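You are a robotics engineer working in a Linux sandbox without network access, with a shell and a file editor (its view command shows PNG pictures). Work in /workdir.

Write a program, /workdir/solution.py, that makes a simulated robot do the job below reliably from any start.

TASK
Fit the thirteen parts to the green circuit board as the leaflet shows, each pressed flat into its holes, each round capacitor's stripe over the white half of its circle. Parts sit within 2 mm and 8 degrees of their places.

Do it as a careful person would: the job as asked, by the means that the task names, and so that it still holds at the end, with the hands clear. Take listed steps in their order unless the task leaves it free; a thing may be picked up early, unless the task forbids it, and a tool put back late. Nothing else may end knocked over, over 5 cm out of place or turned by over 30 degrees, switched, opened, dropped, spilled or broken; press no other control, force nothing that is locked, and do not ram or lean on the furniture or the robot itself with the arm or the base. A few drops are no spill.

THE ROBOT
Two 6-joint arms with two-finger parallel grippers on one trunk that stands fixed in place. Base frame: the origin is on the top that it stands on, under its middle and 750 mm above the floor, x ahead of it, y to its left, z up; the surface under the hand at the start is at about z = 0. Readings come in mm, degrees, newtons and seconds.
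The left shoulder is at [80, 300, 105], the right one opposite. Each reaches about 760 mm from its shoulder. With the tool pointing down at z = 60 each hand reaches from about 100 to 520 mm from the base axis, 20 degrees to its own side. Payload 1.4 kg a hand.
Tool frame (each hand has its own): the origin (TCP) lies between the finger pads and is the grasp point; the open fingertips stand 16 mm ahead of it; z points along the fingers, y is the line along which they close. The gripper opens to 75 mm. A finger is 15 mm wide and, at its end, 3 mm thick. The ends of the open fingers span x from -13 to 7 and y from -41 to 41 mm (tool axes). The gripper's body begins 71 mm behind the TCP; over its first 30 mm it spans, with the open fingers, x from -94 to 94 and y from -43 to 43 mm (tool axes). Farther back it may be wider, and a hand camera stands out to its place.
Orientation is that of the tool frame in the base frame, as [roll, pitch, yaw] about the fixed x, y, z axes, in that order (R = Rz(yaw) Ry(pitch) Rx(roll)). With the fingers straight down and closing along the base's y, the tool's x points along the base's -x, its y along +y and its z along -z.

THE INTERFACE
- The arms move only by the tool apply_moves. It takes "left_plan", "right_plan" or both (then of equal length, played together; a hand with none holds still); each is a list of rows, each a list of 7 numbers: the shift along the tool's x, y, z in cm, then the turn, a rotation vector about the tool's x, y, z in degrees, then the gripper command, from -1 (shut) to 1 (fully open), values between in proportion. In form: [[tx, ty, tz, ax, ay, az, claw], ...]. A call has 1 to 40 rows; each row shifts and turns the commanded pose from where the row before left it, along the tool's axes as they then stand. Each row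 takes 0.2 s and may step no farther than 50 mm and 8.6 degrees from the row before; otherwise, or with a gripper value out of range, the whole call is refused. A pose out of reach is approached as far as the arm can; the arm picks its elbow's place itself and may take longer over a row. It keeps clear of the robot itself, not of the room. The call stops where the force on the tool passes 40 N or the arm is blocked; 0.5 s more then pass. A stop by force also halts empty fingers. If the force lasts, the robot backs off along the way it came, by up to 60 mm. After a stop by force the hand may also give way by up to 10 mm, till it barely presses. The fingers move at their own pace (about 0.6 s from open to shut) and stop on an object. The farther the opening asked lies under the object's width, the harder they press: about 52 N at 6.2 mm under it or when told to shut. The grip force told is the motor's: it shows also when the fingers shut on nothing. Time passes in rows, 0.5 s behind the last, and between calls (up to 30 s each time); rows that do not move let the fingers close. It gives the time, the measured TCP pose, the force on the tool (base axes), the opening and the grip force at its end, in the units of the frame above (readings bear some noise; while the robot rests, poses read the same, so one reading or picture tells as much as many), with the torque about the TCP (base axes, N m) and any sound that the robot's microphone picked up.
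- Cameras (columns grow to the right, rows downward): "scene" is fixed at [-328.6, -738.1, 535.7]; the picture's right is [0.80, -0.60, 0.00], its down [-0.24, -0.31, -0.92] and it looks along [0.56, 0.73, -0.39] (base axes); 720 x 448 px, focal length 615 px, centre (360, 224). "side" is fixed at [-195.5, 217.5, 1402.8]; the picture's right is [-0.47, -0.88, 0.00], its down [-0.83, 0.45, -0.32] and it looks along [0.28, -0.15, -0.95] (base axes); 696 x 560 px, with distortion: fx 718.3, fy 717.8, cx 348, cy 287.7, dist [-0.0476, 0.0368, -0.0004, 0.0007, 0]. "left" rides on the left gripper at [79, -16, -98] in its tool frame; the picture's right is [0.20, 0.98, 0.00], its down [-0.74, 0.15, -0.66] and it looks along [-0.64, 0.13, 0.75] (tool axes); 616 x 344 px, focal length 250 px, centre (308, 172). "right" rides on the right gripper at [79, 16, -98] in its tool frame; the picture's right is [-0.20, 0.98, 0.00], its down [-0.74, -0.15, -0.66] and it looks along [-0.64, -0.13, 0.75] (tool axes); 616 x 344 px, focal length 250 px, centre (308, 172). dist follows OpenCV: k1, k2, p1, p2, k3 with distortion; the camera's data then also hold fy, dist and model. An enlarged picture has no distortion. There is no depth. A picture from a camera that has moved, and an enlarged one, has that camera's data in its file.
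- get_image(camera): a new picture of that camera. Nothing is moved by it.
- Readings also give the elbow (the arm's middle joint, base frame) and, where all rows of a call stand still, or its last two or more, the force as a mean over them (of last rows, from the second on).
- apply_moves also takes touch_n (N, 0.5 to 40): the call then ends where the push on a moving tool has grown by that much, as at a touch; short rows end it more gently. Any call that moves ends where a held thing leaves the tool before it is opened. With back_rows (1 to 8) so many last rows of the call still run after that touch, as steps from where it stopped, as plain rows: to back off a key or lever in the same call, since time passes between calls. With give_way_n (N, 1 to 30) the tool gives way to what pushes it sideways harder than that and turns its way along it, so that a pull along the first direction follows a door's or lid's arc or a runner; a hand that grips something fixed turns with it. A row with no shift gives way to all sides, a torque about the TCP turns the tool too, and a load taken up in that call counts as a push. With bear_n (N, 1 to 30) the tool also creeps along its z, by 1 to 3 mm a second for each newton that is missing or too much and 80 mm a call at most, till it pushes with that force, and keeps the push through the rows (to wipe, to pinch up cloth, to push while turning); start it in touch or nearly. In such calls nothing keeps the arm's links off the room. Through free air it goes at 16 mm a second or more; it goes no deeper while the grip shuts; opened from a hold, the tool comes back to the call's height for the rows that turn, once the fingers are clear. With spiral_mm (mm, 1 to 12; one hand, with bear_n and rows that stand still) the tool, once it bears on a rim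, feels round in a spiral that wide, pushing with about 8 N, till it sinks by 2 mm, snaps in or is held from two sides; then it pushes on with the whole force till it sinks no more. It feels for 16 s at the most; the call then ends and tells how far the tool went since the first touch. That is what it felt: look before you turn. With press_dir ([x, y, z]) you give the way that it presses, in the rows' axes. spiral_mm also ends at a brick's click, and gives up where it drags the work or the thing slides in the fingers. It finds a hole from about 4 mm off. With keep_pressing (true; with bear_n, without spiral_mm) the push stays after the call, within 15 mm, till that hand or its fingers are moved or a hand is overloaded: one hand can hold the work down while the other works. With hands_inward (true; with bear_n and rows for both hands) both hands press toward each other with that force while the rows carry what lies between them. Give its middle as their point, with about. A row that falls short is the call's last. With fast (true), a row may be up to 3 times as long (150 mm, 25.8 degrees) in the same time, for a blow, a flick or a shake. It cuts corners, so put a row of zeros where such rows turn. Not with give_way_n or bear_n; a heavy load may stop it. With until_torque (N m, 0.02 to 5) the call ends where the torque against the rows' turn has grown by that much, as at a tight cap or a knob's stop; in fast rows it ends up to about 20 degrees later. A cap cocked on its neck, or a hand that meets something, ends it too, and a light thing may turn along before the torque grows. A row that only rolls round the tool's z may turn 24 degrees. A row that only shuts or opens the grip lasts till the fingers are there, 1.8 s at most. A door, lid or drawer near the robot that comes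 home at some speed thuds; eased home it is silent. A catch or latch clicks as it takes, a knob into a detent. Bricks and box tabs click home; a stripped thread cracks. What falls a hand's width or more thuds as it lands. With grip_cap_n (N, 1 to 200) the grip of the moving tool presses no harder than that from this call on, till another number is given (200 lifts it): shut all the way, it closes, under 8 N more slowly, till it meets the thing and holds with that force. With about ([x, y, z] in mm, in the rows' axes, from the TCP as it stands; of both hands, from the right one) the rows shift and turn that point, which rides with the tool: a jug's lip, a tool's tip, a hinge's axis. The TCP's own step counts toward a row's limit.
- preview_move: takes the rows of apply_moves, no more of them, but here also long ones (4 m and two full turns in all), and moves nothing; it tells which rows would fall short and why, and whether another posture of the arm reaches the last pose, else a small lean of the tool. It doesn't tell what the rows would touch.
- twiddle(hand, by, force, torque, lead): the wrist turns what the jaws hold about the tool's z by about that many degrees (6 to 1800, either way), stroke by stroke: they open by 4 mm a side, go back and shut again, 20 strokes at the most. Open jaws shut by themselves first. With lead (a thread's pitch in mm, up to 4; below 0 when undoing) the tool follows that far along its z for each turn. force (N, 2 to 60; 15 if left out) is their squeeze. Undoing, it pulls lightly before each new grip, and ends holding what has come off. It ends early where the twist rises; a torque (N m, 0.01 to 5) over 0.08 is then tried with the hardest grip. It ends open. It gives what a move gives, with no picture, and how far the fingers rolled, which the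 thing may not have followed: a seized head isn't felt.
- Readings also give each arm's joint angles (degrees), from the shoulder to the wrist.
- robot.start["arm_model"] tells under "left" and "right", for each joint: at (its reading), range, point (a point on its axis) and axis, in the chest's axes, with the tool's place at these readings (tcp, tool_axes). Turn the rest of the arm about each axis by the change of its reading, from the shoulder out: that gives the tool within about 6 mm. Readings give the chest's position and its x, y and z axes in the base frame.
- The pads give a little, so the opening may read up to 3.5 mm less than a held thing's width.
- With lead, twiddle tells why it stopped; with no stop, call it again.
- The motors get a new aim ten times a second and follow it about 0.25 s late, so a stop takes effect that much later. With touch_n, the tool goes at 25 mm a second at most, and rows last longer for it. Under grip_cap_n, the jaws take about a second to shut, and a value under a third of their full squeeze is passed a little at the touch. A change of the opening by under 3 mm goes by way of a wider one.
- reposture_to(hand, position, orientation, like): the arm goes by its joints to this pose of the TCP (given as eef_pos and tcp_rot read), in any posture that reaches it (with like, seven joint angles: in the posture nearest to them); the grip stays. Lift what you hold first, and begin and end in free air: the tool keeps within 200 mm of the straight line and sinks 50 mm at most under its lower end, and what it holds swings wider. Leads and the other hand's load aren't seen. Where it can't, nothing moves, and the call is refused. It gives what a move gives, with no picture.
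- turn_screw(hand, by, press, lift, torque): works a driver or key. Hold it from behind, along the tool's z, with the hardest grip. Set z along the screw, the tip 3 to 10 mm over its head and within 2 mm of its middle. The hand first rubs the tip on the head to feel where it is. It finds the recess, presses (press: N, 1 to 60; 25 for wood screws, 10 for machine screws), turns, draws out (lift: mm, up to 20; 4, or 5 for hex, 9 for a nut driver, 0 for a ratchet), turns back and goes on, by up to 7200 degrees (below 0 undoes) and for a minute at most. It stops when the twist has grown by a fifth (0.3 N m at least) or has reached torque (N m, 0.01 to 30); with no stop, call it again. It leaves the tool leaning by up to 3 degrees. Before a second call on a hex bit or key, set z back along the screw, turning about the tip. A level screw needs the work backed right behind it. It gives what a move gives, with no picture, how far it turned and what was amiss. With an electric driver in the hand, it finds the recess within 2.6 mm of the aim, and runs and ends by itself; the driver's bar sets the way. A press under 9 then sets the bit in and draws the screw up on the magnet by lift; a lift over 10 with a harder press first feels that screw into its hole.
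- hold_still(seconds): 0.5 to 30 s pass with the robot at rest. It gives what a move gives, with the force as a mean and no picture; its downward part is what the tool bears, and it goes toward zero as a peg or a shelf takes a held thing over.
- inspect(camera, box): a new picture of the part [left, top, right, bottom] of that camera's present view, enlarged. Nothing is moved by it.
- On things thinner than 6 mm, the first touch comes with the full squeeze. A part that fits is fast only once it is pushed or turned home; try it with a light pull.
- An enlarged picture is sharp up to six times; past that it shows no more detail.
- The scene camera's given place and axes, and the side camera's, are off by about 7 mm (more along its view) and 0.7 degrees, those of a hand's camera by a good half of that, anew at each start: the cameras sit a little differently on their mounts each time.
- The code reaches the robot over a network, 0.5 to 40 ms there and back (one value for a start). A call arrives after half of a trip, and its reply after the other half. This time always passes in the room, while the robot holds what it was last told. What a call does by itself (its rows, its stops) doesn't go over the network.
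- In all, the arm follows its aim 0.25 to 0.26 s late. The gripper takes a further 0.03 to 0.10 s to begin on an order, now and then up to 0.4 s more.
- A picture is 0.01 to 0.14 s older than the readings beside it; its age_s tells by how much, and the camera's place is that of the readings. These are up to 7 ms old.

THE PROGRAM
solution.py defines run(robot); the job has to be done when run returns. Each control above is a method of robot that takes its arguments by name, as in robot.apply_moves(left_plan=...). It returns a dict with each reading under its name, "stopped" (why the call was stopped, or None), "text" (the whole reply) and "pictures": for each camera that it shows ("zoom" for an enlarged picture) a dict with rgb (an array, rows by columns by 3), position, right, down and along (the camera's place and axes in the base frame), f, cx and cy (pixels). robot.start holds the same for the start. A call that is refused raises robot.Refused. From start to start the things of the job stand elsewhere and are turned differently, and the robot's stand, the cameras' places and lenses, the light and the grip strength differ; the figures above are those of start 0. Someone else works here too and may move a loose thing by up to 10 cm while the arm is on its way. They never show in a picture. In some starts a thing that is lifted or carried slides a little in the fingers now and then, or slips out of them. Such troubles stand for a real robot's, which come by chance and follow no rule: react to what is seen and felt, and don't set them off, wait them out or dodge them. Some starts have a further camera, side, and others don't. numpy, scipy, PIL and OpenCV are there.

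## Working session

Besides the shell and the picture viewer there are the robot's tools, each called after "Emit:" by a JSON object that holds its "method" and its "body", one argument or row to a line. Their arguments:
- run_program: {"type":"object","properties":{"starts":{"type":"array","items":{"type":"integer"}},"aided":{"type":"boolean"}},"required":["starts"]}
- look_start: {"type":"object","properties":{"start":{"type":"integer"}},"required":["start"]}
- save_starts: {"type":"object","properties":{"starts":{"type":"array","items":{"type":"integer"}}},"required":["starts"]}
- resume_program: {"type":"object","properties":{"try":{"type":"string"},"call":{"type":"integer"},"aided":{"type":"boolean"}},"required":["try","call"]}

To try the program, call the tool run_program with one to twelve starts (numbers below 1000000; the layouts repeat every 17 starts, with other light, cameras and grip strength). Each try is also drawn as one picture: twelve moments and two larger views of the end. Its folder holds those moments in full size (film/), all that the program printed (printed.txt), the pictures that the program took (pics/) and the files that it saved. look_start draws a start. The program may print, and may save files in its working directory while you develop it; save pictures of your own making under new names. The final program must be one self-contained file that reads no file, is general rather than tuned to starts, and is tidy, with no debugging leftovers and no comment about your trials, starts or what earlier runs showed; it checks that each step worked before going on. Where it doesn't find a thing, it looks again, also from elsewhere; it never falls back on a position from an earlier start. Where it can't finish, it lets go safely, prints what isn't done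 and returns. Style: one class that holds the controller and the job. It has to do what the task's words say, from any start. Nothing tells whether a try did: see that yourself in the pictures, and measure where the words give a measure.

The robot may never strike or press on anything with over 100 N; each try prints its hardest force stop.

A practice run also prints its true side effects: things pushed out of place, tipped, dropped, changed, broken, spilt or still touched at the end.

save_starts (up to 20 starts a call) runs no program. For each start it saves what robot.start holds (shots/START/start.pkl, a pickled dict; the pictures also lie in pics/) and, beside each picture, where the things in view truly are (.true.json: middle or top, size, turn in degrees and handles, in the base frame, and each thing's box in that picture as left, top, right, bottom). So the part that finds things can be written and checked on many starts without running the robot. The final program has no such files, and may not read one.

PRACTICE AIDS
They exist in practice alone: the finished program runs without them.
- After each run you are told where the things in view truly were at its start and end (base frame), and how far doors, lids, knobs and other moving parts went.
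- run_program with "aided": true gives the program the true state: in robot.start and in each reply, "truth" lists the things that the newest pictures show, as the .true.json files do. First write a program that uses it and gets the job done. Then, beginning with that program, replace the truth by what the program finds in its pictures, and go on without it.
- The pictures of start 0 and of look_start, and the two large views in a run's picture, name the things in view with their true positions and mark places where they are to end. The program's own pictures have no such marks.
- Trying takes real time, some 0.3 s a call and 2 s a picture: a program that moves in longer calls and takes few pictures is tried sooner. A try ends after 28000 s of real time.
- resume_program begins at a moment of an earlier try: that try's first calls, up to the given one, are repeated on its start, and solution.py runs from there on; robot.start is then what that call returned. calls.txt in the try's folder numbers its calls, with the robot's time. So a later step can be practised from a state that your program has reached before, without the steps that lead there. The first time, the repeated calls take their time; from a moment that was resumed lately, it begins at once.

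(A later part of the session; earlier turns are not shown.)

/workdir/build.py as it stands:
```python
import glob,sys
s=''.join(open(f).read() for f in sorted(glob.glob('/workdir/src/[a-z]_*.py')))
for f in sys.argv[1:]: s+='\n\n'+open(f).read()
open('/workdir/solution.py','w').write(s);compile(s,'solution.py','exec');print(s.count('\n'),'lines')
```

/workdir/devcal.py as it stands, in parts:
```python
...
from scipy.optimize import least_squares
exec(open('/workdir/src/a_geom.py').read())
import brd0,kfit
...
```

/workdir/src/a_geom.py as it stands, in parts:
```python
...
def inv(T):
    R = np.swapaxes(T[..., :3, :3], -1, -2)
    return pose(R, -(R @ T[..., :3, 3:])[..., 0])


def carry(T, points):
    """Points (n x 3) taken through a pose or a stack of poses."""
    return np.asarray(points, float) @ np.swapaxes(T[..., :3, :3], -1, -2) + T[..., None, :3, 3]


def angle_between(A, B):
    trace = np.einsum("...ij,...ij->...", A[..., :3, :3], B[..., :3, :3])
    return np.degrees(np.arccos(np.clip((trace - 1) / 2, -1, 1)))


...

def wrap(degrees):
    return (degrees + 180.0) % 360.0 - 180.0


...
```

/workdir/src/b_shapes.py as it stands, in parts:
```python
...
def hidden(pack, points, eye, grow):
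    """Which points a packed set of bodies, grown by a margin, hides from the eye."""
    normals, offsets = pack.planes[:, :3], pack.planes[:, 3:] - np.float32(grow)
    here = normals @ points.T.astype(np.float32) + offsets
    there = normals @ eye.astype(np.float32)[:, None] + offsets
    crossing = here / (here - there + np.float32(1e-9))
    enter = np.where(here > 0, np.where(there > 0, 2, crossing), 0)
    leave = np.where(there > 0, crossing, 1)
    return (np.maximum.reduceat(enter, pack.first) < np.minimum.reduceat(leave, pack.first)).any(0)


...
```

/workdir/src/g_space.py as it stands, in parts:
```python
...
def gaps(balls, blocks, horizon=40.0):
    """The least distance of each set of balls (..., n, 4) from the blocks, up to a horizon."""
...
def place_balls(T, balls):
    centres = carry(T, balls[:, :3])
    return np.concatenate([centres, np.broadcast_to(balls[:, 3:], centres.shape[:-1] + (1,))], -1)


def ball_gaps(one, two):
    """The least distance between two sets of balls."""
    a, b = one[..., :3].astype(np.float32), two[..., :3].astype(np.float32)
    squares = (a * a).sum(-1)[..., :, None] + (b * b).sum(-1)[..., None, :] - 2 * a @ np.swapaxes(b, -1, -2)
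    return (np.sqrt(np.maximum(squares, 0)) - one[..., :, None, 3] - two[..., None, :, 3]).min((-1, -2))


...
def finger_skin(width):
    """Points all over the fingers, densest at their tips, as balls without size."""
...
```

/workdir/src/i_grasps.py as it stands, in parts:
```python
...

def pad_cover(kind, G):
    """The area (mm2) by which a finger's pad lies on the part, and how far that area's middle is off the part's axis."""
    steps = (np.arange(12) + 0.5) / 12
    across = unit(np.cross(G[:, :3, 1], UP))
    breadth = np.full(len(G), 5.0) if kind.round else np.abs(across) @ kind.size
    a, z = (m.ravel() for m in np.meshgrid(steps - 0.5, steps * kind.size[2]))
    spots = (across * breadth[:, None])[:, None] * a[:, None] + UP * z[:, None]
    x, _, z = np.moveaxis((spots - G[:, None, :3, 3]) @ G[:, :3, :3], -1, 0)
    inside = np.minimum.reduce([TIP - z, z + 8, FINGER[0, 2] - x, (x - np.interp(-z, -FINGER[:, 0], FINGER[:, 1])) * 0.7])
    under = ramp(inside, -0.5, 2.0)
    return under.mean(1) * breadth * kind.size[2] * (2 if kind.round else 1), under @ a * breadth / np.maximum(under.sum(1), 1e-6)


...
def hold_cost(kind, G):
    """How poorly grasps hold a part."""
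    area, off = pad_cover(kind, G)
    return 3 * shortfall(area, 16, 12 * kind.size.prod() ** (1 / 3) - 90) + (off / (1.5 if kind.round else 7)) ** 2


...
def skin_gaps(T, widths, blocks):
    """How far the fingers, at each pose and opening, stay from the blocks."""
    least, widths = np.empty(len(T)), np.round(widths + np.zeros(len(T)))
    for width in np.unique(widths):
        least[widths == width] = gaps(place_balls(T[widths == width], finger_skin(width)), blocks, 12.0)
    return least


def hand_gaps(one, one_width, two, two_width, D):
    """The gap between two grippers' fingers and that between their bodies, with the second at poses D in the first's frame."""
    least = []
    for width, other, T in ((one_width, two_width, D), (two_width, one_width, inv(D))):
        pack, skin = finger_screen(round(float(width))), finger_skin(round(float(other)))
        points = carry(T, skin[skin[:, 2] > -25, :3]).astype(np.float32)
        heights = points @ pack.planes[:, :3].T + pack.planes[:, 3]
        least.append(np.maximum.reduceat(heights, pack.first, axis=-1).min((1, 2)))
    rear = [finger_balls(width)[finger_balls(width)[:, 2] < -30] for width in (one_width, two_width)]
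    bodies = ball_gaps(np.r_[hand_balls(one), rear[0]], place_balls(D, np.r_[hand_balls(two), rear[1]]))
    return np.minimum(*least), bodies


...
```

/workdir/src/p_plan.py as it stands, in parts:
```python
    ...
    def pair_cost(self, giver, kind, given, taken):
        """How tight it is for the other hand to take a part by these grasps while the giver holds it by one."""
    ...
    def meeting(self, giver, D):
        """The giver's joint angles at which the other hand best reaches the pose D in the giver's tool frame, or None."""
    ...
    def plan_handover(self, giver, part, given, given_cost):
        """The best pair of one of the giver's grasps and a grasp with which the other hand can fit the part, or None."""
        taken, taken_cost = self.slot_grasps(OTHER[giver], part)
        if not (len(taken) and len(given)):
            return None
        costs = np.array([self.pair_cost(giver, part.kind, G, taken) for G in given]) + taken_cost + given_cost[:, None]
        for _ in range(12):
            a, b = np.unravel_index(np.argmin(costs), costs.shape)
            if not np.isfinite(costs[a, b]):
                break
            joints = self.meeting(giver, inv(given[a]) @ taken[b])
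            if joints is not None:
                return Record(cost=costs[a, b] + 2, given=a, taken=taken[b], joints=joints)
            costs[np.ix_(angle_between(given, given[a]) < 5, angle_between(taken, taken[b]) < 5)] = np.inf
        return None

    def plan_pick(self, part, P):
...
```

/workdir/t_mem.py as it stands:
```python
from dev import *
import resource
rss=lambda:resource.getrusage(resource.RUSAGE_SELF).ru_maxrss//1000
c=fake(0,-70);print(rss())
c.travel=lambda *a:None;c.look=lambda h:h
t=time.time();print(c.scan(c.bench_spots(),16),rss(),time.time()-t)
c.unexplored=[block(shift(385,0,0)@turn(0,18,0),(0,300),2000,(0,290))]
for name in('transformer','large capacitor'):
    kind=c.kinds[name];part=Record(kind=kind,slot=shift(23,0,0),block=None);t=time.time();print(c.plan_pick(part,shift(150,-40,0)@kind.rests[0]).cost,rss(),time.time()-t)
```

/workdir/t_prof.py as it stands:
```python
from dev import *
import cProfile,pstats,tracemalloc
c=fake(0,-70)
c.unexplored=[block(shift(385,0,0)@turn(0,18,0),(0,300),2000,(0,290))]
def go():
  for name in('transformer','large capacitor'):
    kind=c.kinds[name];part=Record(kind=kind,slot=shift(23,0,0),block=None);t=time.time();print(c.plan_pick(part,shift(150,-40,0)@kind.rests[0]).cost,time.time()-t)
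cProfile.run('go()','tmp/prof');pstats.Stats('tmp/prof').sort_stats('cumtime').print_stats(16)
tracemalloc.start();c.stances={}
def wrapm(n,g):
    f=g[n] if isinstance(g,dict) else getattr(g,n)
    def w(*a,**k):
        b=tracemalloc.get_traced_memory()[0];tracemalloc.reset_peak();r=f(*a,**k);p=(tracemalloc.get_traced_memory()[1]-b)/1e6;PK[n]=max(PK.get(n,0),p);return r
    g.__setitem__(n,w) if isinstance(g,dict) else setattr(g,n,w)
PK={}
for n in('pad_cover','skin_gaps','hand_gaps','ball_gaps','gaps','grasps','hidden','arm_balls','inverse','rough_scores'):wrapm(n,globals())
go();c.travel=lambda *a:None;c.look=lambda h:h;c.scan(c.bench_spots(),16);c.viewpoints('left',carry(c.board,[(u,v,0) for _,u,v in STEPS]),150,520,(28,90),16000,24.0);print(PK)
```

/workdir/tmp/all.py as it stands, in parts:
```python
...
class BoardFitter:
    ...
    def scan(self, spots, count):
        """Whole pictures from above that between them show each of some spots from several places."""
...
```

```bash
cd /workdir && export OMP_NUM_THREADS=1 && python3 - <<'EOF'
p='/workdir/src/i_grasps.py';s=open(p).read()
s=s.replace('''        points = carry(T, skin[skin[:, 2] > -25, :3]).astype(np.float32)
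        heights = points @ pack.planes[:, :3].T + pack.planes[:, 3]
        least.append(np.maximum.reduceat(heights, pack.first, axis=-1).min((1, 2)))
''','''        points = carry(T, skin[skin[:, 2] > -25, :3]).reshape(-1, 3).T.astype(np.float32)
        heights = [(planes[:, :3] @ points + planes[:, 3:]).max(0) for planes in np.split(pack.planes, pack.first[1:])]
        least.append(np.min(heights, axis=0).reshape(len(D), -1).min(1))
''')
s=s.replace("def pad_cover(kind, G):","def pad_cover(kind, G):")
s=s.replace('''    area, off = pad_cover(kind, G)
''','''    area, off = np.concatenate([pad_cover(kind, some) for some in batches(G, 500)], axis=1)
''')
s=s.replace('''        least[widths == width] = gaps(place_balls(T[widths == width], finger_skin(width)), blocks, 12.0)
''','''        least[widths == width] = np.concatenate([gaps(place_balls(some, finger_skin(width)), blocks, 12.0) for some in batches(T[widths == width], 500)])
''')
open(p,'w').write(s)
p='/workdir/src/a_geom.py';s=open(p).read()
s=s.replace('''def wrap(degrees):''','''def batches(rows, size):
    return np.array_split(rows, len(rows) // size + 1)


def wrap(degrees):''')
open(p,'w').write(s)
p='/workdir/src/b_shapes.py';s=open(p).read()
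s=s.replace('''    normals, offsets = pack.planes[:, :3], pack.planes[:, 3:] - np.float32(grow)
''','''    if len(points) > 5000:
        return np.concatenate([hidden(pack, some, eye, grow) for some in batches(points, 4000)])
    normals, offsets = pack.planes[:, :3], pack.planes[:, 3:] - np.float32(grow)
''')
open(p,'w').write(s)
p='/workdir/src/g_space.py';s=open(p).read()
s=s.replace('''    a, b = one[..., :3].astype(np.float32), two[..., :3].astype(np.float32)
    squares = (a * a).sum(-1)[..., :, None] + (b * b).sum(-1)[..., None, :] - 2 * a @ np.swapaxes(b, -1, -2)
    return (np.sqrt(np.maximum(squares, 0)) - one[..., :, None, 3] - two[..., None, :, 3]).min((-1, -2))
''','''    a, b = one.astype(np.float32), two.astype(np.float32)
    apart = a[..., :3] @ np.swapaxes(-2 * b[..., :3], -1, -2)
    apart += (a[..., :3] ** 2).sum(-1)[..., :, None]
    apart += (b[..., :3] ** 2).sum(-1)[..., None, :]
    np.sqrt(np.abs(apart, out=apart), out=apart)
    apart -= b[..., None, :, 3]
    return (apart.min(-1) - a[..., 3]).min(-1)
''')
open(p,'w').write(s)
p='/workdir/src/p_plan.py';s=open(p).read()
s=s.replace('''        costs = np.array([self.pair_cost(giver, part.kind, G, taken) for G in given]) + taken_cost + given_cost[:, None]
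        for _ in range(12):
            a, b = np.unravel_index(np.argmin(costs), costs.shape)
            if not np.isfinite(costs[a, b]):
                break
            joints = self.meeting(giver, inv(given[a]) @ taken[b])
            if joints is not None:
                return Record(cost=costs[a, b] + 2, given=a, taken=taken[b], joints=joints)
            costs[np.ix_(angle_between(given, given[a]) < 5, angle_between(taken, taken[b]) < 5)] = np.inf
        return None
''','''        costs, unpaired = taken_cost + given_cost[:, None], np.ones(len(given), bool)
        for _ in range(len(given) + 25):
            a, b = np.unravel_index(np.argmin(costs + 0.3 * unpaired[:, None]), costs.shape)
            if not np.isfinite(costs[a, b]):
                break
            if unpaired[a]:
                costs[a] += self.pair_cost(giver, part.kind, given[a], taken)
                unpaired[a] = False
                continue
            joints = self.meeting(giver, inv(given[a]) @ taken[b])
            if joints is not None:
                return Record(cost=costs[a, b] + 2, given=a, taken=taken[b], joints=joints)
            costs[np.ix_(angle_between(given, given[a]) < 5, angle_between(taken, taken[b]) < 5)] = np.inf
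        return None
''')
open(p,'w').write(s)
EOF
sed -i 's/wrapm(n,globals())/wrapm(n,vars(sys.modules["dev"]))/' t_prof.py; python3 t_prof.py | cut -c1-400 | grep -v "^$"; python3 t_mem.py
```

```text
3.6199094158256564 0.49788928031921387
2.776312280521253 0.45180606842041016
Wed Dec 23 03:06:05 2026    tmp/prof
         73236 function calls in 0.950 seconds
   Ordered by: cumulative time
   List reduced from 237 to 16 due to restriction <16>
   ncalls  tottime  percall  cumtime  percall filename:lineno(function)
        1    0.000    0.000    0.950    0.950 {built-in method builtins.exec}
        1    0.000    0.000    0.950    0.950 <string>:1(<module>)
        1    0.000    0.000    0.950    0.950 /workdir/t_prof.py:5(go)
        2    0.001    0.000    0.950    0.475 /workdir/tmp/all.py:1753(plan_pick)
       14    0.004    0.000    0.498    0.036 /workdir/tmp/all.py:1646(pose_cost)
        2    0.001    0.000    0.471    0.235 /workdir/tmp/all.py:1733(plan_handover)
        4    0.002    0.000    0.432    0.108 /workdir/tmp/all.py:1665(pick_grasps)
       12    0.001    0.000    0.352    0.029 /workdir/tmp/all.py:1672(<genexpr>)
       24    0.006    0.000    0.349    0.015 /workdir/tmp/all.py:1155(skin_gaps)
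      182    0.167    0.001    0.237    0.001 /workdir/tmp/all.py:933(gaps)
        2    0.006    0.003    0.199    0.100 /workdir/tmp/all.py:1708(meeting)
       15    0.001    0.000    0.191    0.013 /workdir/tmp/all.py:1360(room_around)
       72    0.094    0.001    0.162    0.002 /workdir/tmp/all.py:956(ball_gaps)
      141    0.063    0.000    0.160    0.001 /workdir/tmp/all.py:951(place_balls)
        2    0.000    0.000    0.156    0.078 /workdir/tmp/all.py:1684(slot_grasps)
        6    0.001    0.000    0.148    0.025 /workdir/tmp/all.py:1675(slot_costs)
3.6199094158256564 0.7423675060272217
2.776312280521253 0.527198076248169
{'grasps': 4.390091, 'inverse': 22.081944, 'pad_cover': 8.62561, 'gaps': 12.647216, 'skin_gaps': 10.550526, 'arm_balls': 22.904224, 'ball_gaps': 54.691204, 'hand_gaps': 4.596772, 'hidden': 4.573778}
90
['left', 'left', 'left', 'left', 'left', 'left', 'left', 'right', 'right', 'right', 'right', 'right', 'right', 'right', 'right', 'right'] 113 0.23536348342895508
3.6199094158256564 165 0.48065614700317383
2.776312280521253 165 0.428652286529541
```

```bash
cd /workdir && echo '{"truth":1,"troubles":3,"step_limit":240,"limit":1300}' > opt.json; python3 build.py x_dev.py
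```

```text
2201 lines
```

Emit:
{"method": "run_program", "body": {
  "starts": [34,35,36,37,38,39,40,41,42,43],
  "aided": true
}}

```text
start 34: the program ran to its end; ended at 812 s after 486 calls; force stops 0; side effects: none; picture: runs/020_start34/film.png
truly, at the start (base frame, mm): black mains inlet middle [102.0, 91.0, 8.0], turned -80.0 degrees; yellow film capacitor middle [99.0, 155.0, 5.0], turned -158.0 degrees; blue varistor middle [369.0, -25.0, 4.0], turned -114.0 degrees; mains choke middle [331.0, 337.0, 14.0], turned -103.0 degrees; large black capacitor middle [173.0, 55.0, 18.0], turned -27.0 degrees; silver heat sink middle [112.0, 9.0, 7.0], turned 173.0 degrees; yellow transformer middle [338.0, 73.0, 21.0], turned 179.0 degrees; black heat sink middle [177.0, -85.0, 7.0], turned 135.0 degrees; green terminal block middle [201.0, -139.0, 8.0], turned 62.0 degrees; copper rod coil middle [345.0, -215.0, 7.0], turned -133.0 degrees; small green capacitor middle [374.0, -186.0, 6.0], turned -131.0 degrees; small green capacitor middle [412.0, -289.0, 6.0], turned 53.0 degrees; small green capacitor middle [421.0, -360.0, 6.0], turned 65.0 degrees; small spares box middle [445.0, 299.0, 51.0], turned -91.0 degrees; small spares box middle [448.0, 235.0, 51.0], turned -90.0 degrees; small spares box middle [451.0, 363.0, 51.0], turned -92.0 degrees
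truly, at the end (base frame, mm): black mains inlet middle [105.0, 73.0, 8.0], turned 101.0 degrees; yellow film capacitor middle [120.0, -130.0, 5.0], turned -147.0 degrees; blue varistor middle [294.0, -5.0, 30.0], turned -90.0 degrees; mains choke middle [134.0, 133.0, 14.0], turned -175.0 degrees; large black capacitor middle [173.0, 55.0, 18.0], turned -27.0 degrees; silver heat sink middle [112.0, 9.0, 7.0], turned 173.0 degrees; yellow transformer middle [338.0, 73.0, 21.0], turned 179.0 degrees; black heat sink middle [178.0, -85.0, 7.0], turned 129.0 degrees; green terminal block middle [200.0, -139.0, 8.0], turned 65.0 degrees; copper rod coil middle [269.0, -160.0, 31.0], turned 92.0 degrees; small green capacitor middle [166.0, -6.0, 6.0], turned -34.0 degrees; small green capacitor middle [412.0, -289.0, 6.0], turned 53.0 degrees; small green capacitor middle [421.0, -360.0, 6.0], turned 65.0 degrees; small spares box middle [448.0, 427.0, 51.0], turned -88.0 degrees; small spares box middle [451.0, 363.0, 51.0], turned -92.0 degrees; small spares box middle [445.0, 491.0, 51.0], turned -89.0 degrees

start 35: the program ran to its end; ended at 282 s after 205 calls; force stops 0; side effects: none; picture: runs/020_start35/film.png
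truly, at the start (base frame, mm): black mains inlet middle [130.0, 220.0, 8.0], turned 17.0 degrees; yellow film capacitor middle [289.0, 259.0, 19.0], turned -145.0 degrees; blue varistor middle [118.0, 167.0, 4.0], turned -98.0 degrees; mains choke middle [231.0, 442.0, 14.0], turned 34.0 degrees; large black capacitor middle [334.0, 457.0, 18.0], turned 60.0 degrees; silver heat sink middle [373.0, 77.0, 7.0], turned -52.0 degrees; yellow transformer middle [149.0, 113.0, 17.0], turned -10.0 degrees; black heat sink middle [403.0, -250.0, 7.0], turned -84.0 degrees; green terminal block middle [360.0, -43.0, 6.0], turned 132.0 degrees; copper rod coil middle [145.0, -212.0, 7.0], turned 174.0 degrees; small green capacitor middle [106.0, -6.0, 6.0], turned 156.0 degrees; small green capacitor middle [318.0, -106.0, 6.0], turned 75.0 degrees; small green capacitor middle [157.0, -9.0, 6.0], turned -99.0 degrees; small spares box middle [448.0, 335.0, 51.0], turned -90.0 degrees; small spares box middle [445.0, 335.0, 17.0], turned -92.0 degrees; small spares box middle [445.0, 399.0, 51.0], turned -91.0 degrees
truly, at the end (base frame, mm): black mains inlet middle [130.0, 220.0, 8.0], turned 17.0 degrees; yellow film capacitor middle [289.0, 259.0, 19.0], turned -145.0 degrees; blue varistor middle [118.0, 167.0, 4.0], turned -98.0 degrees; mains choke middle [231.0, 442.0, 14.0], turned 34.0 degrees; large black capacitor middle [334.0, 457.0, 18.0], turned 60.0 degrees; silver heat sink middle [373.0, 77.0, 7.0], turned -52.0 degrees; yellow transformer middle [149.0, 113.0, 17.0], turned -10.0 degrees; black heat sink middle [403.0, -250.0, 7.0], turned -84.0 degrees; green terminal block middle [360.0, -43.0, 6.0], turned 132.0 degrees; copper rod coil middle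 [145.0, -212.0, 7.0], turned 174.0 degrees; small green capacitor middle [106.0, -6.0, 6.0], turned 156.0 degrees; small green capacitor middle [318.0, -106.0, 6.0], turned 75.0 degrees; small green capacitor middle [157.0, -9.0, 6.0], turned -99.0 degrees; yellow-label wall adapter middle [346.0, -454.0, 13.0], turned -94.0 degrees; yellow-label adapter lead middle [249.0, -481.0, 4.0]; burn-in chart middle [609.0, -580.0, 94.0], turned -90.0 degrees

start 36: the program ran to its end; ended at 732 s after 488 calls; force stops 0; side effects: none; picture: runs/020_start36/film.png
truly, at the start (base frame, mm): black mains inlet middle [175.0, 190.0, 8.0], turned -130.0 degrees; yellow film capacitor middle [149.0, 37.0, 5.0], turned -178.0 degrees; blue varistor middle [339.0, 540.0, 4.0], turned -155.0 degrees; mains choke middle [241.0, 522.0, 14.0], turned 36.0 degrees; large black capacitor middle [167.0, 263.0, 13.0], turned -2.0 degrees; silver heat sink middle [157.0, 340.0, 7.0], turned -118.0 degrees; yellow transformer middle [70.0, 483.0, 17.0], turned -121.0 degrees; black heat sink middle [342.0, -208.0, 10.0], turned 92.0 degrees; green terminal block middle [355.0, -6.0, 6.0], turned 106.0 degrees; copper rod coil middle [188.0, 45.0, 7.0], turned 98.0 degrees; small green capacitor middle [103.0, -79.0, 6.0], turned -171.0 degrees; small green capacitor middle [146.0, -210.0, 6.0], turned -84.0 degrees; small green capacitor middle [260.0, -274.0, 6.0], turned 175.0 degrees; yellow-label wall adapter middle [346.0, -354.0, 13.0], turned -94.0 degrees; leaflet middle [482.0, 157.0, 133.0], turned -90.0 degrees; yellow-ring barrel plug middle [352.0, -413.0, 6.0], turned -94.0 degrees
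truly, at the end (base frame, mm): black mains inlet middle [251.0, 228.0, 27.0], turned -90.0 degrees; yellow film capacitor middle [297.0, 224.0, 29.0], turned 91.0 degrees; blue varistor middle [297.0, 194.0, 30.0], turned -90.0 degrees; mains choke middle [251.0, 192.0, 31.0], turned -90.0 degrees; large black capacitor middle [167.0, 263.0, 13.0], turned -2.0 degrees; silver heat sink middle [157.0, 340.0, 7.0], turned -118.0 degrees; yellow transformer middle [70.0, 483.0, 17.0], turned -121.0 degrees; black heat sink middle [342.0, -208.0, 10.0], turned 92.0 degrees; green terminal block middle [301.0, 30.0, 27.0], turned -90.0 degrees; copper rod coil middle [42.0, 9.0, 7.0], turned 127.0 degrees; small green capacitor middle [133.0, 8.0, 6.0], turned 69.0 degrees; small green capacitor middle [146.0, -210.0, 6.0], turned -84.0 degrees; small green capacitor middle [260.0, -274.0, 6.0], turned 175.0 degrees; small spares box middle [448.0, 435.0, 51.0], turned -90.0 degrees; small spares box middle [445.0, 499.0, 51.0], turned -91.0 degrees; small spares box middle [445.0, 435.0, 17.0], turned -92.0 degrees

start 37: the program ran to its end; ended at 656 s after 416 calls; force stops 0; side effects: none; picture: runs/020_start37/film.png
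truly, at the start (base frame, mm): black mains inlet middle [222.0, 277.0, 8.0], turned -111.0 degrees; yellow film capacitor middle [374.0, 252.0, 5.0], turned 157.0 degrees; blue varistor middle [313.0, 417.0, 18.0], turned 91.0 degrees; mains choke middle [279.0, 539.0, 14.0], turned 66.0 degrees; large black capacitor middle [140.0, 141.0, 18.0], turned -15.0 degrees; silver heat sink middle [120.0, 429.0, 7.0], turned -154.0 degrees; yellow transformer middle [269.0, 274.0, 20.0], turned 91.0 degrees; black heat sink middle [249.0, -224.0, 7.0], turned 11.0 degrees; green terminal block middle [322.0, -23.0, 6.0], turned -7.0 degrees; copper rod coil middle [143.0, 48.0, 7.0], turned -126.0 degrees; small green capacitor middle [157.0, -245.0, 6.0], turned 165.0 degrees; small green capacitor middle [142.0, -26.0, 6.0], turned 4.0 degrees; small green capacitor middle [383.0, -237.0, 6.0], turned -77.0 degrees; yellow-label wall adapter middle [346.0, -354.0, 13.0], turned -94.0 degrees; small spares box middle [448.0, 435.0, 51.0], turned -90.0 degrees; yellow-ring barrel plug middle [352.0, -413.0, 6.0], turned -94.0 degrees
truly, at the end (base frame, mm): black mains inlet middle [251.0, 228.0, 27.0], turned -90.0 degrees; yellow film capacitor middle [374.0, 252.0, 5.0], turned 157.0 degrees; blue varistor middle [297.0, 194.0, 30.0], turned -90.0 degrees; mains choke middle [251.0, 192.0, 31.0], turned -90.0 degrees; large black capacitor middle [140.0, 141.0, 18.0], turned -15.0 degrees; silver heat sink middle [120.0, 429.0, 7.0], turned -154.0 degrees; yellow transformer middle [269.0, 274.0, 20.0], turned 91.0 degrees; black heat sink middle [342.0, -254.0, 7.0], turned 39.0 degrees; green terminal block middle [322.0, -23.0, 6.0], turned -7.0 degrees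; copper rod coil middle [269.0, 40.0, 31.0], turned 99.0 degrees; small green capacitor middle [157.0, -245.0, 6.0], turned 165.0 degrees; small green capacitor middle [142.0, 34.0, 6.0], turned 64.0 degrees; small green capacitor middle [383.0, -237.0, 6.0], turned -77.0 degrees; yellow-label adapter lead middle [249.0, -381.0, 4.0]; yellow-label wall adapter middle [346.0, -354.0, 13.0], turned -94.0 degrees; yellow-ring barrel plug middle [352.0, -413.0, 6.0], turned -94.0 degrees

start 38: the program ran to its end; ended at 217 s after 144 calls; force stops 1, the hardest at 42 N; side effects: none; picture: runs/020_start38/film.png
truly, at the start (base frame, mm): black mains inlet middle [82.0, 627.0, 8.0], turned -133.0 degrees; yellow film capacitor middle [320.0, 818.0, 5.0], turned 108.0 degrees; blue varistor middle [145.0, 747.0, 4.0], turned 81.0 degrees; mains choke middle [301.0, 786.0, 12.0], turned 168.0 degrees; large black capacitor middle [87.0, 781.0, 18.0], turned -8.0 degrees; silver heat sink middle [368.0, 567.0, 7.0], turned -48.0 degrees; yellow transformer middle [339.0, 633.0, 27.0], turned 180.0 degrees; black heat sink middle [132.0, 470.0, 7.0], turned 51.0 degrees; green terminal block middle [427.0, 49.0, 6.0], turned 116.0 degrees; copper rod coil middle [185.0, 403.0, 7.0], turned -52.0 degrees; small green capacitor middle [436.0, 191.0, 6.0], turned -18.0 degrees; small green capacitor middle [266.0, 23.0, 6.0], turned 91.0 degrees; small green capacitor middle [216.0, 15.0, 6.0], turned -165.0 degrees; red-label wall adapter middle [346.0, -189.0, 13.0], turned -87.0 degrees; yellow-ring barrel plug middle [352.0, -113.0, 6.0], turned -94.0 degrees; burn-in chart middle [609.0, -180.0, 94.0], turned -90.0 degrees
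truly, at the end (base frame, mm): black mains inlet middle [82.0, 627.0, 8.0], turned -133.0 degrees; yellow film capacitor middle [320.0, 818.0, 5.0], turned 108.0 degrees; blue varistor middle [145.0, 747.0, 4.0], turned 81.0 degrees; mains choke middle [301.0, 786.0, 12.0], turned 168.0 degrees; large black capacitor middle [87.0, 781.0, 18.0], turned -8.0 degrees; silver heat sink middle [368.0, 567.0, 7.0], turned -48.0 degrees; yellow transformer middle [339.0, 633.0, 27.0], turned 180.0 degrees; black heat sink middle [132.0, 470.0, 7.0], turned 51.0 degrees; green terminal block middle [427.0, 49.0, 6.0], turned 116.0 degrees; copper rod coil middle [185.0, 403.0, 7.0], turned -52.0 degrees; small green capacitor middle [436.0, 191.0, 6.0], turned -18.0 degrees; small green capacitor middle [266.0, 23.0, 6.0], turned 91.0 degrees; small green capacitor middle [216.0, 15.0, 6.0], turned -165.0 degrees; yellow-label wall adapter middle [346.0, -54.0, 13.0], turned -94.0 degrees; yellow-ring barrel plug middle [352.0, -113.0, 6.0], turned -94.0 degrees; yellow-label adapter lead middle [249.0, -81.0, 4.0]

start 39: the program ran to its end; ended at 846 s after 586 calls; force stops 0; side effects: pcb coil is still touched; picture: runs/020_start39/film.png
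truly, at the start (base frame, mm): black mains inlet middle [335.0, 479.0, 20.0], turned -173.0 degrees; yellow film capacitor middle [288.0, 328.0, 5.0], turned 91.0 degrees; blue varistor middle [169.0, 265.0, 4.0], turned 117.0 degrees; mains choke middle [195.0, 210.0, 14.0], turned 109.0 degrees; large black capacitor middle [110.0, 399.0, 18.0], turned 30.0 degrees; silver heat sink middle [196.0, 545.0, 7.0], turned -138.0 degrees; yellow transformer middle [133.0, 198.0, 17.0], turned 174.0 degrees; black heat sink middle [386.0, -147.0, 11.0], turned -139.0 degrees; green terminal block middle [153.0, -158.0, 6.0], turned 71.0 degrees; copper rod coil middle [208.0, -166.0, 7.0], turned -86.0 degrees; small green capacitor middle [261.0, -246.0, 6.0], turned -120.0 degrees; small green capacitor middle [218.0, 38.0, 6.0], turned 137.0 degrees; small green capacitor middle [119.0, 90.0, 6.0], turned 12.0 degrees; yellow-label wall adapter middle [346.0, -304.0, 13.0], turned -94.0 degrees; yellow-ring barrel plug middle [352.0, -363.0, 6.0], turned -94.0 degrees; leaflet middle [506.0, 190.0, 133.0], turned -90.0 degrees
truly, at the end (base frame, mm): black mains inlet middle [335.0, 479.0, 20.0], turned -173.0 degrees; yellow film capacitor middle [297.0, 274.0, 29.0], turned -89.0 degrees; blue varistor middle [169.0, 265.0, 4.0], turned 117.0 degrees; mains choke middle [195.0, 210.0, 14.0], turned 109.0 degrees; large black capacitor middle [110.0, 399.0, 18.0], turned 30.0 degrees; silver heat sink middle [196.0, 545.0, 7.0], turned -138.0 degrees; yellow transformer middle [133.0, 198.0, 17.0], turned 173.0 degrees; black heat sink middle [386.0, -147.0, 11.0], turned -139.0 degrees; green terminal block middle [129.0, -65.0, 6.0], turned -166.0 degrees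; copper rod coil middle [269.0, 84.0, 67.0], turned -118.0 degrees; small green capacitor middle [261.0, -246.0, 6.0], turned -120.0 degrees; small green capacitor middle [218.0, 38.0, 6.0], turned 137.0 degrees; small green capacitor middle [119.0, 90.0, 6.0], turned 12.0 degrees; leaflet middle [506.0, 190.0, 133.0], turned -90.0 degrees; small spares box middle [448.0, 485.0, 51.0], turned -90.0 degrees; small spares box middle [445.0, 485.0, 17.0], turned -92.0 degrees

start 40: the program ran to its end; ended at 634 s after 382 calls; force stops 0; side effects: none; picture: runs/020_start40/film.png
truly, at the start (base frame, mm): black mains inlet middle [229.0, 305.0, 8.0], turned -77.0 degrees; yellow film capacitor middle [36.0, 73.0, 5.0], turned -109.0 degrees; blue varistor middle [372.0, 77.0, 4.0], turned 179.0 degrees; mains choke middle [159.0, -53.0, 14.0], turned -15.0 degrees; large black capacitor middle [101.0, -48.0, 18.0], turned -36.0 degrees; silver heat sink middle [354.0, 308.0, 7.0], turned 69.0 degrees; yellow transformer middle [334.0, 152.0, 27.0], turned -80.0 degrees; black heat sink middle [130.0, -395.0, 7.0], turned 124.0 degrees; green terminal block middle [127.0, 23.0, 6.0], turned 52.0 degrees; copper rod coil middle [134.0, -182.0, 7.0], turned 163.0 degrees; small green capacitor middle [350.0, -10.0, 6.0], turned -148.0 degrees; small green capacitor middle [431.0, -313.0, 6.0], turned -54.0 degrees; small green capacitor middle [115.0, -229.0, 6.0], turned -43.0 degrees; small spares box middle [445.0, 299.0, 51.0], turned -91.0 degrees; small spares box middle [448.0, 235.0, 51.0], turned -90.0 degrees; small spares box middle [451.0, 363.0, 51.0], turned -92.0 degrees
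truly, at the end (base frame, mm): black mains inlet middle [231.0, 302.0, 8.0], turned 100.0 degrees; yellow film capacitor middle [36.0, 73.0, 5.0], turned -109.0 degrees; blue varistor middle [372.0, 77.0, 4.0], turned 179.0 degrees; mains choke middle [135.0, -120.0, 14.0], turned 148.0 degrees; large black capacitor middle [101.0, -48.0, 18.0], turned -36.0 degrees; silver heat sink middle [354.0, 308.0, 7.0], turned 69.0 degrees; yellow transformer middle [334.0, 152.0, 27.0], turned -80.0 degrees; black heat sink middle [130.0, -395.0, 7.0], turned 124.0 degrees; green terminal block middle [156.0, 26.0, 6.0], turned 177.0 degrees; copper rod coil middle [119.0, 89.0, 7.0], turned 102.0 degrees; small green capacitor middle [350.0, -10.0, 6.0], turned -148.0 degrees; small green capacitor middle [431.0, -313.0, 6.0], turned -54.0 degrees; small green capacitor middle [183.0, -4.0, 6.0], turned 33.0 degrees; small spares box middle [448.0, 427.0, 51.0], turned -88.0 degrees; small spares box middle [445.0, 491.0, 51.0], turned -89.0 degrees; small spares box middle [451.0, 363.0, 51.0], turned -92.0 degrees

start 41: the program ran to its end; ended at 138 s after 120 calls; force stops 1, the hardest at 48 N; side effects: none; picture: runs/020_start41/film.png
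truly, at the start (base frame, mm): black mains inlet middle [88.0, -13.0, 8.0], turned 130.0 degrees; yellow film capacitor middle [145.0, 179.0, 5.0], turned -111.0 degrees; blue varistor middle [38.0, 166.0, 4.0], turned 163.0 degrees; mains choke middle [169.0, 91.0, 14.0], turned 61.0 degrees; large black capacitor middle [128.0, 376.0, 18.0], turned 104.0 degrees; silver heat sink middle [365.0, 147.0, 8.0], turned 55.0 degrees; yellow transformer middle [347.0, 396.0, 17.0], turned -134.0 degrees; black heat sink middle [147.0, -57.0, 7.0], turned -71.0 degrees; green terminal block middle [7.0, -160.0, 6.0], turned 121.0 degrees; copper rod coil middle [296.0, -340.0, 7.0], turned 42.0 degrees; small green capacitor middle [481.0, -214.0, 6.0], turned 95.0 degrees; small green capacitor middle [178.0, -71.0, 6.0], turned -162.0 degrees; small green capacitor middle [186.0, -159.0, 25.0], turned 46.0 degrees; small spares box middle [448.0, 335.0, 51.0], turned -90.0 degrees; small spares box middle [445.0, 335.0, 17.0], turned -92.0 degrees; small spares box middle [445.0, 399.0, 51.0], turned -91.0 degrees
truly, at the end (base frame, mm): black mains inlet middle [88.0, -15.0, 8.0], turned 132.0 degrees; yellow film capacitor middle [145.0, 179.0, 5.0], turned -111.0 degrees; blue varistor middle [38.0, 166.0, 4.0], turned 163.0 degrees; mains choke middle [187.0, 82.0, 9.0], turned 66.0 degrees; large black capacitor middle [128.0, 376.0, 18.0], turned 104.0 degrees; silver heat sink middle [365.0, 147.0, 8.0], turned 55.0 degrees; yellow transformer middle [347.0, 396.0, 17.0], turned -134.0 degrees; black heat sink middle [147.0, -57.0, 7.0], turned -71.0 degrees; green terminal block middle [7.0, -160.0, 6.0], turned 121.0 degrees; copper rod coil middle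 [296.0, -340.0, 7.0], turned 42.0 degrees; small green capacitor middle [481.0, -214.0, 6.0], turned 95.0 degrees; small green capacitor middle [178.0, -71.0, 6.0], turned -162.0 degrees; small green capacitor middle [186.0, -159.0, 25.0], turned 46.0 degrees; yellow-label adapter lead middle [249.0, -481.0, 4.0]; yellow-label wall adapter middle [346.0, -454.0, 13.0], turned -94.0 degrees; yellow-ring barrel plug middle [352.0, -513.0, 6.0], turned -94.0 degrees

start 42: the program ran to its end; ended at 127 s after 89 calls; force stops 0; side effects: none; picture: runs/020_start42/film.png
truly, at the start (base frame, mm): black mains inlet middle [137.0, 632.0, 8.0], turned 164.0 degrees; yellow film capacitor middle [208.0, 751.0, 5.0], turned 27.0 degrees; blue varistor middle [353.0, 368.0, 4.0], turned -102.0 degrees; mains choke middle [119.0, 583.0, 14.0], turned -88.0 degrees; large black capacitor middle [115.0, 385.0, 18.0], turned 12.0 degrees; silver heat sink middle [268.0, 608.0, 21.0], turned -21.0 degrees; yellow transformer middle [313.0, 697.0, 17.0], turned -156.0 degrees; black heat sink middle [137.0, 204.0, 7.0], turned -65.0 degrees; green terminal block middle [153.0, -55.0, 6.0], turned 54.0 degrees; copper rod coil middle [495.0, 7.0, 7.0], turned 84.0 degrees; small green capacitor middle [105.0, 149.0, 6.0], turned 156.0 degrees; small green capacitor middle [448.0, 80.0, 6.0], turned 38.0 degrees; small green capacitor middle [22.0, 99.0, 6.0], turned -71.0 degrees; leaflet middle [505.0, 338.0, 133.0], turned -89.0 degrees; red-label wall adapter middle [346.0, -289.0, 13.0], turned -87.0 degrees; yellow-ring barrel plug middle [352.0, -213.0, 6.0], turned -94.0 degrees
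truly, at the end (base frame, mm): black mains inlet middle [137.0, 632.0, 8.0], turned 164.0 degrees; yellow film capacitor middle [208.0, 751.0, 5.0], turned 27.0 degrees; blue varistor middle [353.0, 368.0, 4.0], turned -102.0 degrees; mains choke middle [119.0, 583.0, 14.0], turned -88.0 degrees; large black capacitor middle [115.0, 385.0, 18.0], turned 12.0 degrees; silver heat sink middle [268.0, 608.0, 21.0], turned -21.0 degrees; yellow transformer middle [313.0, 697.0, 17.0], turned -156.0 degrees; black heat sink middle [137.0, 204.0, 7.0], turned -65.0 degrees; green terminal block middle [153.0, -55.0, 6.0], turned 54.0 degrees; copper rod coil middle [495.0, 7.0, 7.0], turned 84.0 degrees; small green capacitor middle [105.0, 149.0, 6.0], turned 156.0 degrees; small green capacitor middle [448.0, 80.0, 6.0], turned 38.0 degrees; small green capacitor middle [22.0, 99.0, 6.0], turned -71.0 degrees; leaflet middle [505.0, 338.0, 133.0], turned -89.0 degrees; small spares box middle [448.0, 635.0, 51.0], turned -90.0 degrees; small spares box middle [445.0, 635.0, 17.0], turned -92.0 degrees

start 43: the program ran to its end; ended at 677 s after 438 calls; force stops 1, the hardest at 44 N; side effects: pcb cap is still touched; picture: runs/020_start43/film.png
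truly, at the start (base frame, mm): black mains inlet middle [79.0, 103.0, 8.0], turned -166.0 degrees; yellow film capacitor middle [347.0, 284.0, 19.0], turned 141.0 degrees; blue varistor middle [194.0, 379.0, 4.0], turned 155.0 degrees; mains choke middle [170.0, 136.0, 14.0], turned -97.0 degrees; large black capacitor middle [135.0, 45.0, 18.0], turned 64.0 degrees; silver heat sink middle [149.0, 275.0, 7.0], turned -72.0 degrees; yellow transformer middle [242.0, 440.0, 17.0], turned -64.0 degrees; black heat sink middle [303.0, -114.0, 18.0], turned 21.0 degrees; green terminal block middle [358.0, -181.0, 20.0], turned 145.0 degrees; copper rod coil middle [222.0, -172.0, 23.0], turned -180.0 degrees; small green capacitor middle [231.0, -374.0, 6.0], turned 159.0 degrees; small green capacitor middle [182.0, 45.0, 6.0], turned 154.0 degrees; small green capacitor middle [142.0, -57.0, 6.0], turned -28.0 degrees; small spares box middle [448.0, 335.0, 51.0], turned -90.0 degrees; small spares box middle [445.0, 335.0, 17.0], turned -92.0 degrees; small spares box middle [445.0, 399.0, 51.0], turned -91.0 degrees
truly, at the end (base frame, mm): black mains inlet middle [251.0, 128.0, 27.0], turned -90.0 degrees; yellow film capacitor middle [297.0, 124.0, 29.0], turned 90.0 degrees; blue varistor middle [194.0, 380.0, 4.0], turned 155.0 degrees; mains choke middle [167.0, 114.0, 12.0], turned -96.0 degrees; large black capacitor middle [135.0, 45.0, 18.0], turned 64.0 degrees; silver heat sink middle [149.0, 275.0, 7.0], turned -72.0 degrees; yellow transformer middle [242.0, 440.0, 17.0], turned -64.0 degrees; black heat sink middle [303.0, -114.0, 18.0], turned 21.0 degrees; green terminal block middle [301.0, -70.0, 27.0], turned -90.0 degrees; copper rod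 coil middle [269.0, -60.0, 31.0], turned 97.0 degrees; small green capacitor middle [231.0, -374.0, 6.0], turned 159.0 degrees; small green capacitor middle [191.0, 13.0, 97.0], turned 43.0 degrees; small green capacitor middle [142.0, -57.0, 6.0], turned -28.0 degrees; leaflet middle [497.0, 11.0, 133.0], turned -89.0 degrees; small spares box middle [448.0, 335.0, 51.0], turned -90.0 degrees; small spares box middle [445.0, 335.0, 17.0], turned -92.0 degrees
```

```bash
cd /workdir; for d in runs/020_*; do echo $d $(grep -c "] done" $d/log.txt) done, $(grep "FAILED" $d/log.txt | sed 's/.*FAILED//' | tr '\n' ',') $(tail -1 $d/log.txt); done; cat runs/020_*/log.txt | grep TROUBLE | sed 's/left\|right/H/g' | cut -c1-150 | sort | uniq -c | sort -rn | head -40
```

```text
runs/020_start34 2 done, terminal, inlet, film capacitor, choke, small capacitor, [486 812s cpu 36] end rss 195
runs/020_start35 0 done, terminal, inlet, varistor, film capacitor, coil, choke, small capacitor, small capacitor, small capacitor, transformer, large capacitor, silver heat sink, black heat sink, [205 282s cpu 21] end rss 190
runs/020_start36 5 done, coil, small capacitor, [488 732s cpu 36] end rss 194
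runs/020_start37 4 done, terminal, film capacitor, small capacitor, [416 656s cpu 28] end rss 195
runs/020_start38 0 done, [144 217s cpu 7] end rss 161
runs/020_start39 1 done, terminal, inlet, varistor, [586 846s cpu 32] end rss 184
runs/020_start40 0 done, terminal, inlet, varistor, film capacitor, coil, choke, [382 634s cpu 33] end rss 194
runs/020_start41 0 done, [120 138s cpu 8] end rss 120
runs/020_start42 0 done, [89 127s cpu 5] end rss 115
runs/020_start43 4 done, varistor, choke, [438 677s cpu 28] end rss 196
     17   TROUBLE Trouble the H fingers did not get to their place @ ['advance', 'pick', 'pick', 'dock', 'dock']
     13   TROUBLE Trouble the H fingers did not get to their place @ ['advance', 'hand_over', 'hand_over', 'dock', 'dock']
      7   TROUBLE Missing the small capacitor is not where it was @ ['advance', 'hand_over', 'hand_over', 'regard']
      6   TROUBLE Trouble the choke doesn't show in the H hand @ ['advance', 'insert', 'insert', 'regard_both', 'regard_held']
      6   TROUBLE Missing no hand can take the varistor @ ['advance', 'pick', 'pick']
      6   TROUBLE Missing no hand can take the film capacitor @ ['advance', 'pick', 'pick']
      5   TROUBLE Missing the inlet is not where it was @ ['advance', 'pick', 'pick', 'regard']
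      3   TROUBLE Trouble the small capacitor doesn't show in the H hand @ ['advance', 'hand_over', 'hand_over', 'regard_held']
      3   TROUBLE NoWay no free way for the H arm @ ['advance', 'pick', 'pick', 'travel']
      2   TROUBLE Missing the varistor is not where it was @ ['advance', 'pick', 'pick', 'regard']
      2   TROUBLE Missing the coil is not where it was @ ['advance', 'pick', 'pick', 'regard']
      1   TROUBLE Trouble the coil did not go into its holes @ ['advance', 'insert', 'insert']
      1   TROUBLE Trouble the board's print doesn't show @ ['advance', 'insert', 'insert', 'regard_both', 'regard_board', 'regard_board']
      1   TROUBLE Trouble the H arm was stopped (stopped in row 5 (H hand): the force on the tool passed its limit at 44 N (the readings are from after the st
      1   TROUBLE Missing the choke is not where it was @ ['advance', 'pick', 'pick', 'regard']
      1   TROUBLE Missing the H fingers missed the inlet @ ['advance', 'pick', 'pick', 'grasp', 'grasp']
```

```bash
cd /workdir
for d in runs/020_*; do echo "== $d"; grep -A40 "^Traceback" $d/log.txt | grep -v "^    \|^\[" | tail -5 | sed 's/File "[^"]*", //' | cut -c1-170 | tr '\n' '|'; echo; done; grep -h "stopped:" runs/020_*/log.txt | cut -c1-130; grep -h nothing runs/020_*/log.txt | head -20 | cut -c1-100 | tr '\n' ';'
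```

```text
== runs/020_start34
  line 2146, in advance|  line 2015, in advance|  line 2027, in find_again|ValueError: The truth value of an array with more than one element is ambiguous. Use a.any() or a.all()||
== runs/020_start35

== runs/020_start36
  line 2146, in advance|  line 2015, in advance|  line 2027, in find_again|ValueError: The truth value of an array with more than one element is ambiguous. Use a.any() or a.all()||
== runs/020_start37
  line 2146, in advance|  line 2015, in advance|  line 2027, in find_again|ValueError: The truth value of an array with more than one element is ambiguous. Use a.any() or a.all()||
== runs/020_start38
  line 1592, in two_views|  line 1434, in travel|  line 1409, in follow|<run_path>.Trouble: the right arm was stopped (stopped in row 8 (right hand): the force on the tool passed its limit at 42 N (the readings are from after the stop); the c||
== runs/020_start39
  line 2142, in fit_step|  line 2154, in put_down|  line 1924, in put_down|<run_path>.Trouble: no free spot for the coil||
== runs/020_start40
  line 2146, in advance|  line 2015, in advance|  line 2027, in find_again|ValueError: The truth value of an array with more than one element is ambiguous. Use a.any() or a.all()||
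== runs/020_start41
  line 1443, in tour|  line 1434, in travel|  line 1409, in follow|<run_path>.Trouble: the left arm was stopped (stopped in row 9 (left hand): the force on the tool passed its limit at 48 N (the readings are from after the stop); the com||
== runs/020_start42
  line 1443, in tour|  line 1434, in travel|  line 1409, in follow|<run_path>.Trouble: the right arm was stopped (stopped in row 5 (right hand): the arm was blocked (forearm on the other arm); the commanded pose is now the measured one)||
== runs/020_start43
  line 2142, in fit_step|  line 2154, in put_down|  line 1924, in put_down|<run_path>.Trouble: no free spot for the small capacitor||
  !! call 143 apply_moves stopped: stopped in row 8 (right hand): the force on the tool passed its limit at 42 N (the readings are
  !! call 119 apply_moves stopped: stopped in row 9 (left hand): the force on the tool passed its limit at 48 N (the readings are 
  !! call 88 apply_moves stopped: stopped in row 5 (right hand): the arm was blocked (forearm on the other arm); the commanded pos
  !! call 192 apply_moves stopped: stopped in row 5 (right hand): the force on the tool passed its limit at 44 N (the readings are
[141 206s cpu 11] examine [ 145. -212.    7.] nothing 2;[146 210s cpu 11] examine [ 318. -106.    6.] nothing 2;[152 216s cpu 11] examine [360. -43.   6.] nothing 2;[157 225s cpu 14] examine [157.  -9.   6.] nothing 2;[163 230s cpu 14] examine [106.  -6.   6.] nothing 2;[168 235s cpu 14] examine [373.  77.   7.] nothing 2;[173 241s cpu 15] examine [149. 113.  17.] nothing 2;[178 246s cpu 15] examine [118. 167.   4.] nothing 2;[183 256s cpu 15] examine [130. 220.   8.] nothing 2;[188 262s cpu 16] examine [289. 259.  19.] nothing 2;[194 266s cpu 17] examine [231. 442.  14.] nothing 2;[200 272s cpu 19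] examine [334. 457.  18.] nothing 2;[438 652s cpu 31] examine [126.   7.   6.] nothing 2;[139 226s cpu 8] examine [ 249. -224.    7.] nothing 2;[147 236s cpu 9] examine [322. -23.   6.] nothing 2;[157 246s cpu 10] examine [133. 198.  17.] nothing 2;[131 213s cpu 8] examine [ 130. -395.    7.] nothing 2;[155 256s cpu 11] examine [350. -10.   6.] nothing 2;
```

```bash
cd /workdir && cat runs/020_*/log.txt | grep -B3 "did not get" | grep -v "^--\|fit \[" | cut -c1-130 | sed 's/TROUBLE.*@ .*\(pick\|hand_over\).*/  ^ \1/' | awk '/\^/{print last, $2} {last=$0}' | cut -c8-130
```

```text
land [  7.33   1.58 -14.21   1.22   1.93   0.07] room 1 F [-5.2, 5.8, 13.5] pick
land [ 0.32  5.82 -8.31  0.31  0.98  0.11] room -3 F [-1.2, 5.8, 5.5] pick
land [ 2.96  1.63 -4.98  0.29  0.92  0.12] room -5 F [-1.3, 1.7, 9.2] pick
land [ 0.44 -7.2  -1.02  1.64  0.21  0.12] room -8 F [-0.5, -0.5, 1.7] pick
land [ 4.73 -0.13  1.98 -0.35  0.39  0.23] room -5 F [0.5, -0.6, 1.8] pick
land [ 4.78 12.65 -6.68 -0.57  1.16  2.22] room -4 F [-2.0, -10.7, 0.6] hand_over
land [ 2.89 16.59 -6.09 -1.66  0.75  2.97] room -4 F [-2.2, -11.4, 2.0] hand_over
land [ 3.66 16.06 -6.82 -1.2   0.68  2.76] room -4 F [-2.2, -10.8, 2.5] hand_over
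land [ 1.88 -5.88 -0.64  0.93 -0.02 -0.81] room -3 F [-2.7, -0.6, 3.7] hand_over
land [ 1.68 -3.28 -6.54  1.16  1.09  0.09] room -4 F [1.1, 1.0, 7.8] pick
land [ 3.35  9.04 -2.78 -1.35  0.77 -1.28] room -1 F [-4.7, -2.5, 1.9] hand_over
land [-1.18 -7.25 -3.49  1.2  -0.05 -0.7 ] room -1 F [-0.7, -1.8, 3.8] hand_over
land [-1.63 -9.51 -4.21  1.37 -0.18 -0.83] room -1 F [-1.7, -2.6, 3.5] hand_over
land [-1.38 -7.34 -3.89  0.98  0.19 -0.62] room -0 F [-1.2, -2.4, 5.2] hand_over
land [ 2.57  5.16 -8.18 -1.54  0.72 -0.16] room -3 F [0.5, -3.2, 2.5] pick
land [ 7.36  0.38 -1.81  0.4   0.42 -2.27] room -3 F [0.0, 0.1, 3.2] pick
land [ 7.14 -0.   -1.98 -0.38  0.2  -3.75] room -1 F [-1.7, 0.8, 5.3] pick
land [-2.06 12.28 -7.47 -2.07 -1.92 -3.08] room -1 F [-1.4, 2.1, 2.0] hand_over
land [ 15.8  -13.54  -4.3   -0.47   2.32  -3.92] room -5 F [-1.9, 1.6, 1.2] pick
land [ 24.35 -15.14  -2.85   2.08   3.82  -2.95] room -3 F [-1.5, -0.6, 8.7] pick
land [11.05 13.62 -7.12 -1.21  1.22 -4.25] room -1 F [0.3, 1.4, 8.1] pick
land [-15.97   8.28  -5.63  -1.84  -3.13  -0.66] room 3 F [-1.4, 3.4, 0.9] hand_over
land [-16.71   7.9   -5.68  -1.6   -3.18  -0.96] room 3 F [-1.7, 3.0, 1.0] hand_over
land [-6.85  4.94 -5.59 -0.23 -0.05  1.77] room -3 F [0.3, -1.5, 4.1] pick
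land [-6.11  3.69 -4.71 -0.09 -0.32  1.35] room -2 F [0.7, -1.7, 3.4] pick
land [-3.57  5.88 -7.24 -0.42 -0.24  1.79] room -3 F [0.1, 0.0, 6.8] pick
land [ 6.57  0.63 -3.7  -0.84  1.02  1.55] room -5 F [1.4, 1.1, 1.4] pick
land [-0.29 -4.8  -5.21  1.75 -0.7   1.79] room -5 F [-1.9, -2.1, 2.5] pick
land [ 2.06  9.61 -8.61 -0.79  0.45  2.7 ] room -1 F [-1.6, 2.9, 4.6] hand_over
land [ 1.43  6.56 -9.72 -0.66  0.47  2.5 ] room -1 F [-1.9, 1.1, 3.9] hand_over
```

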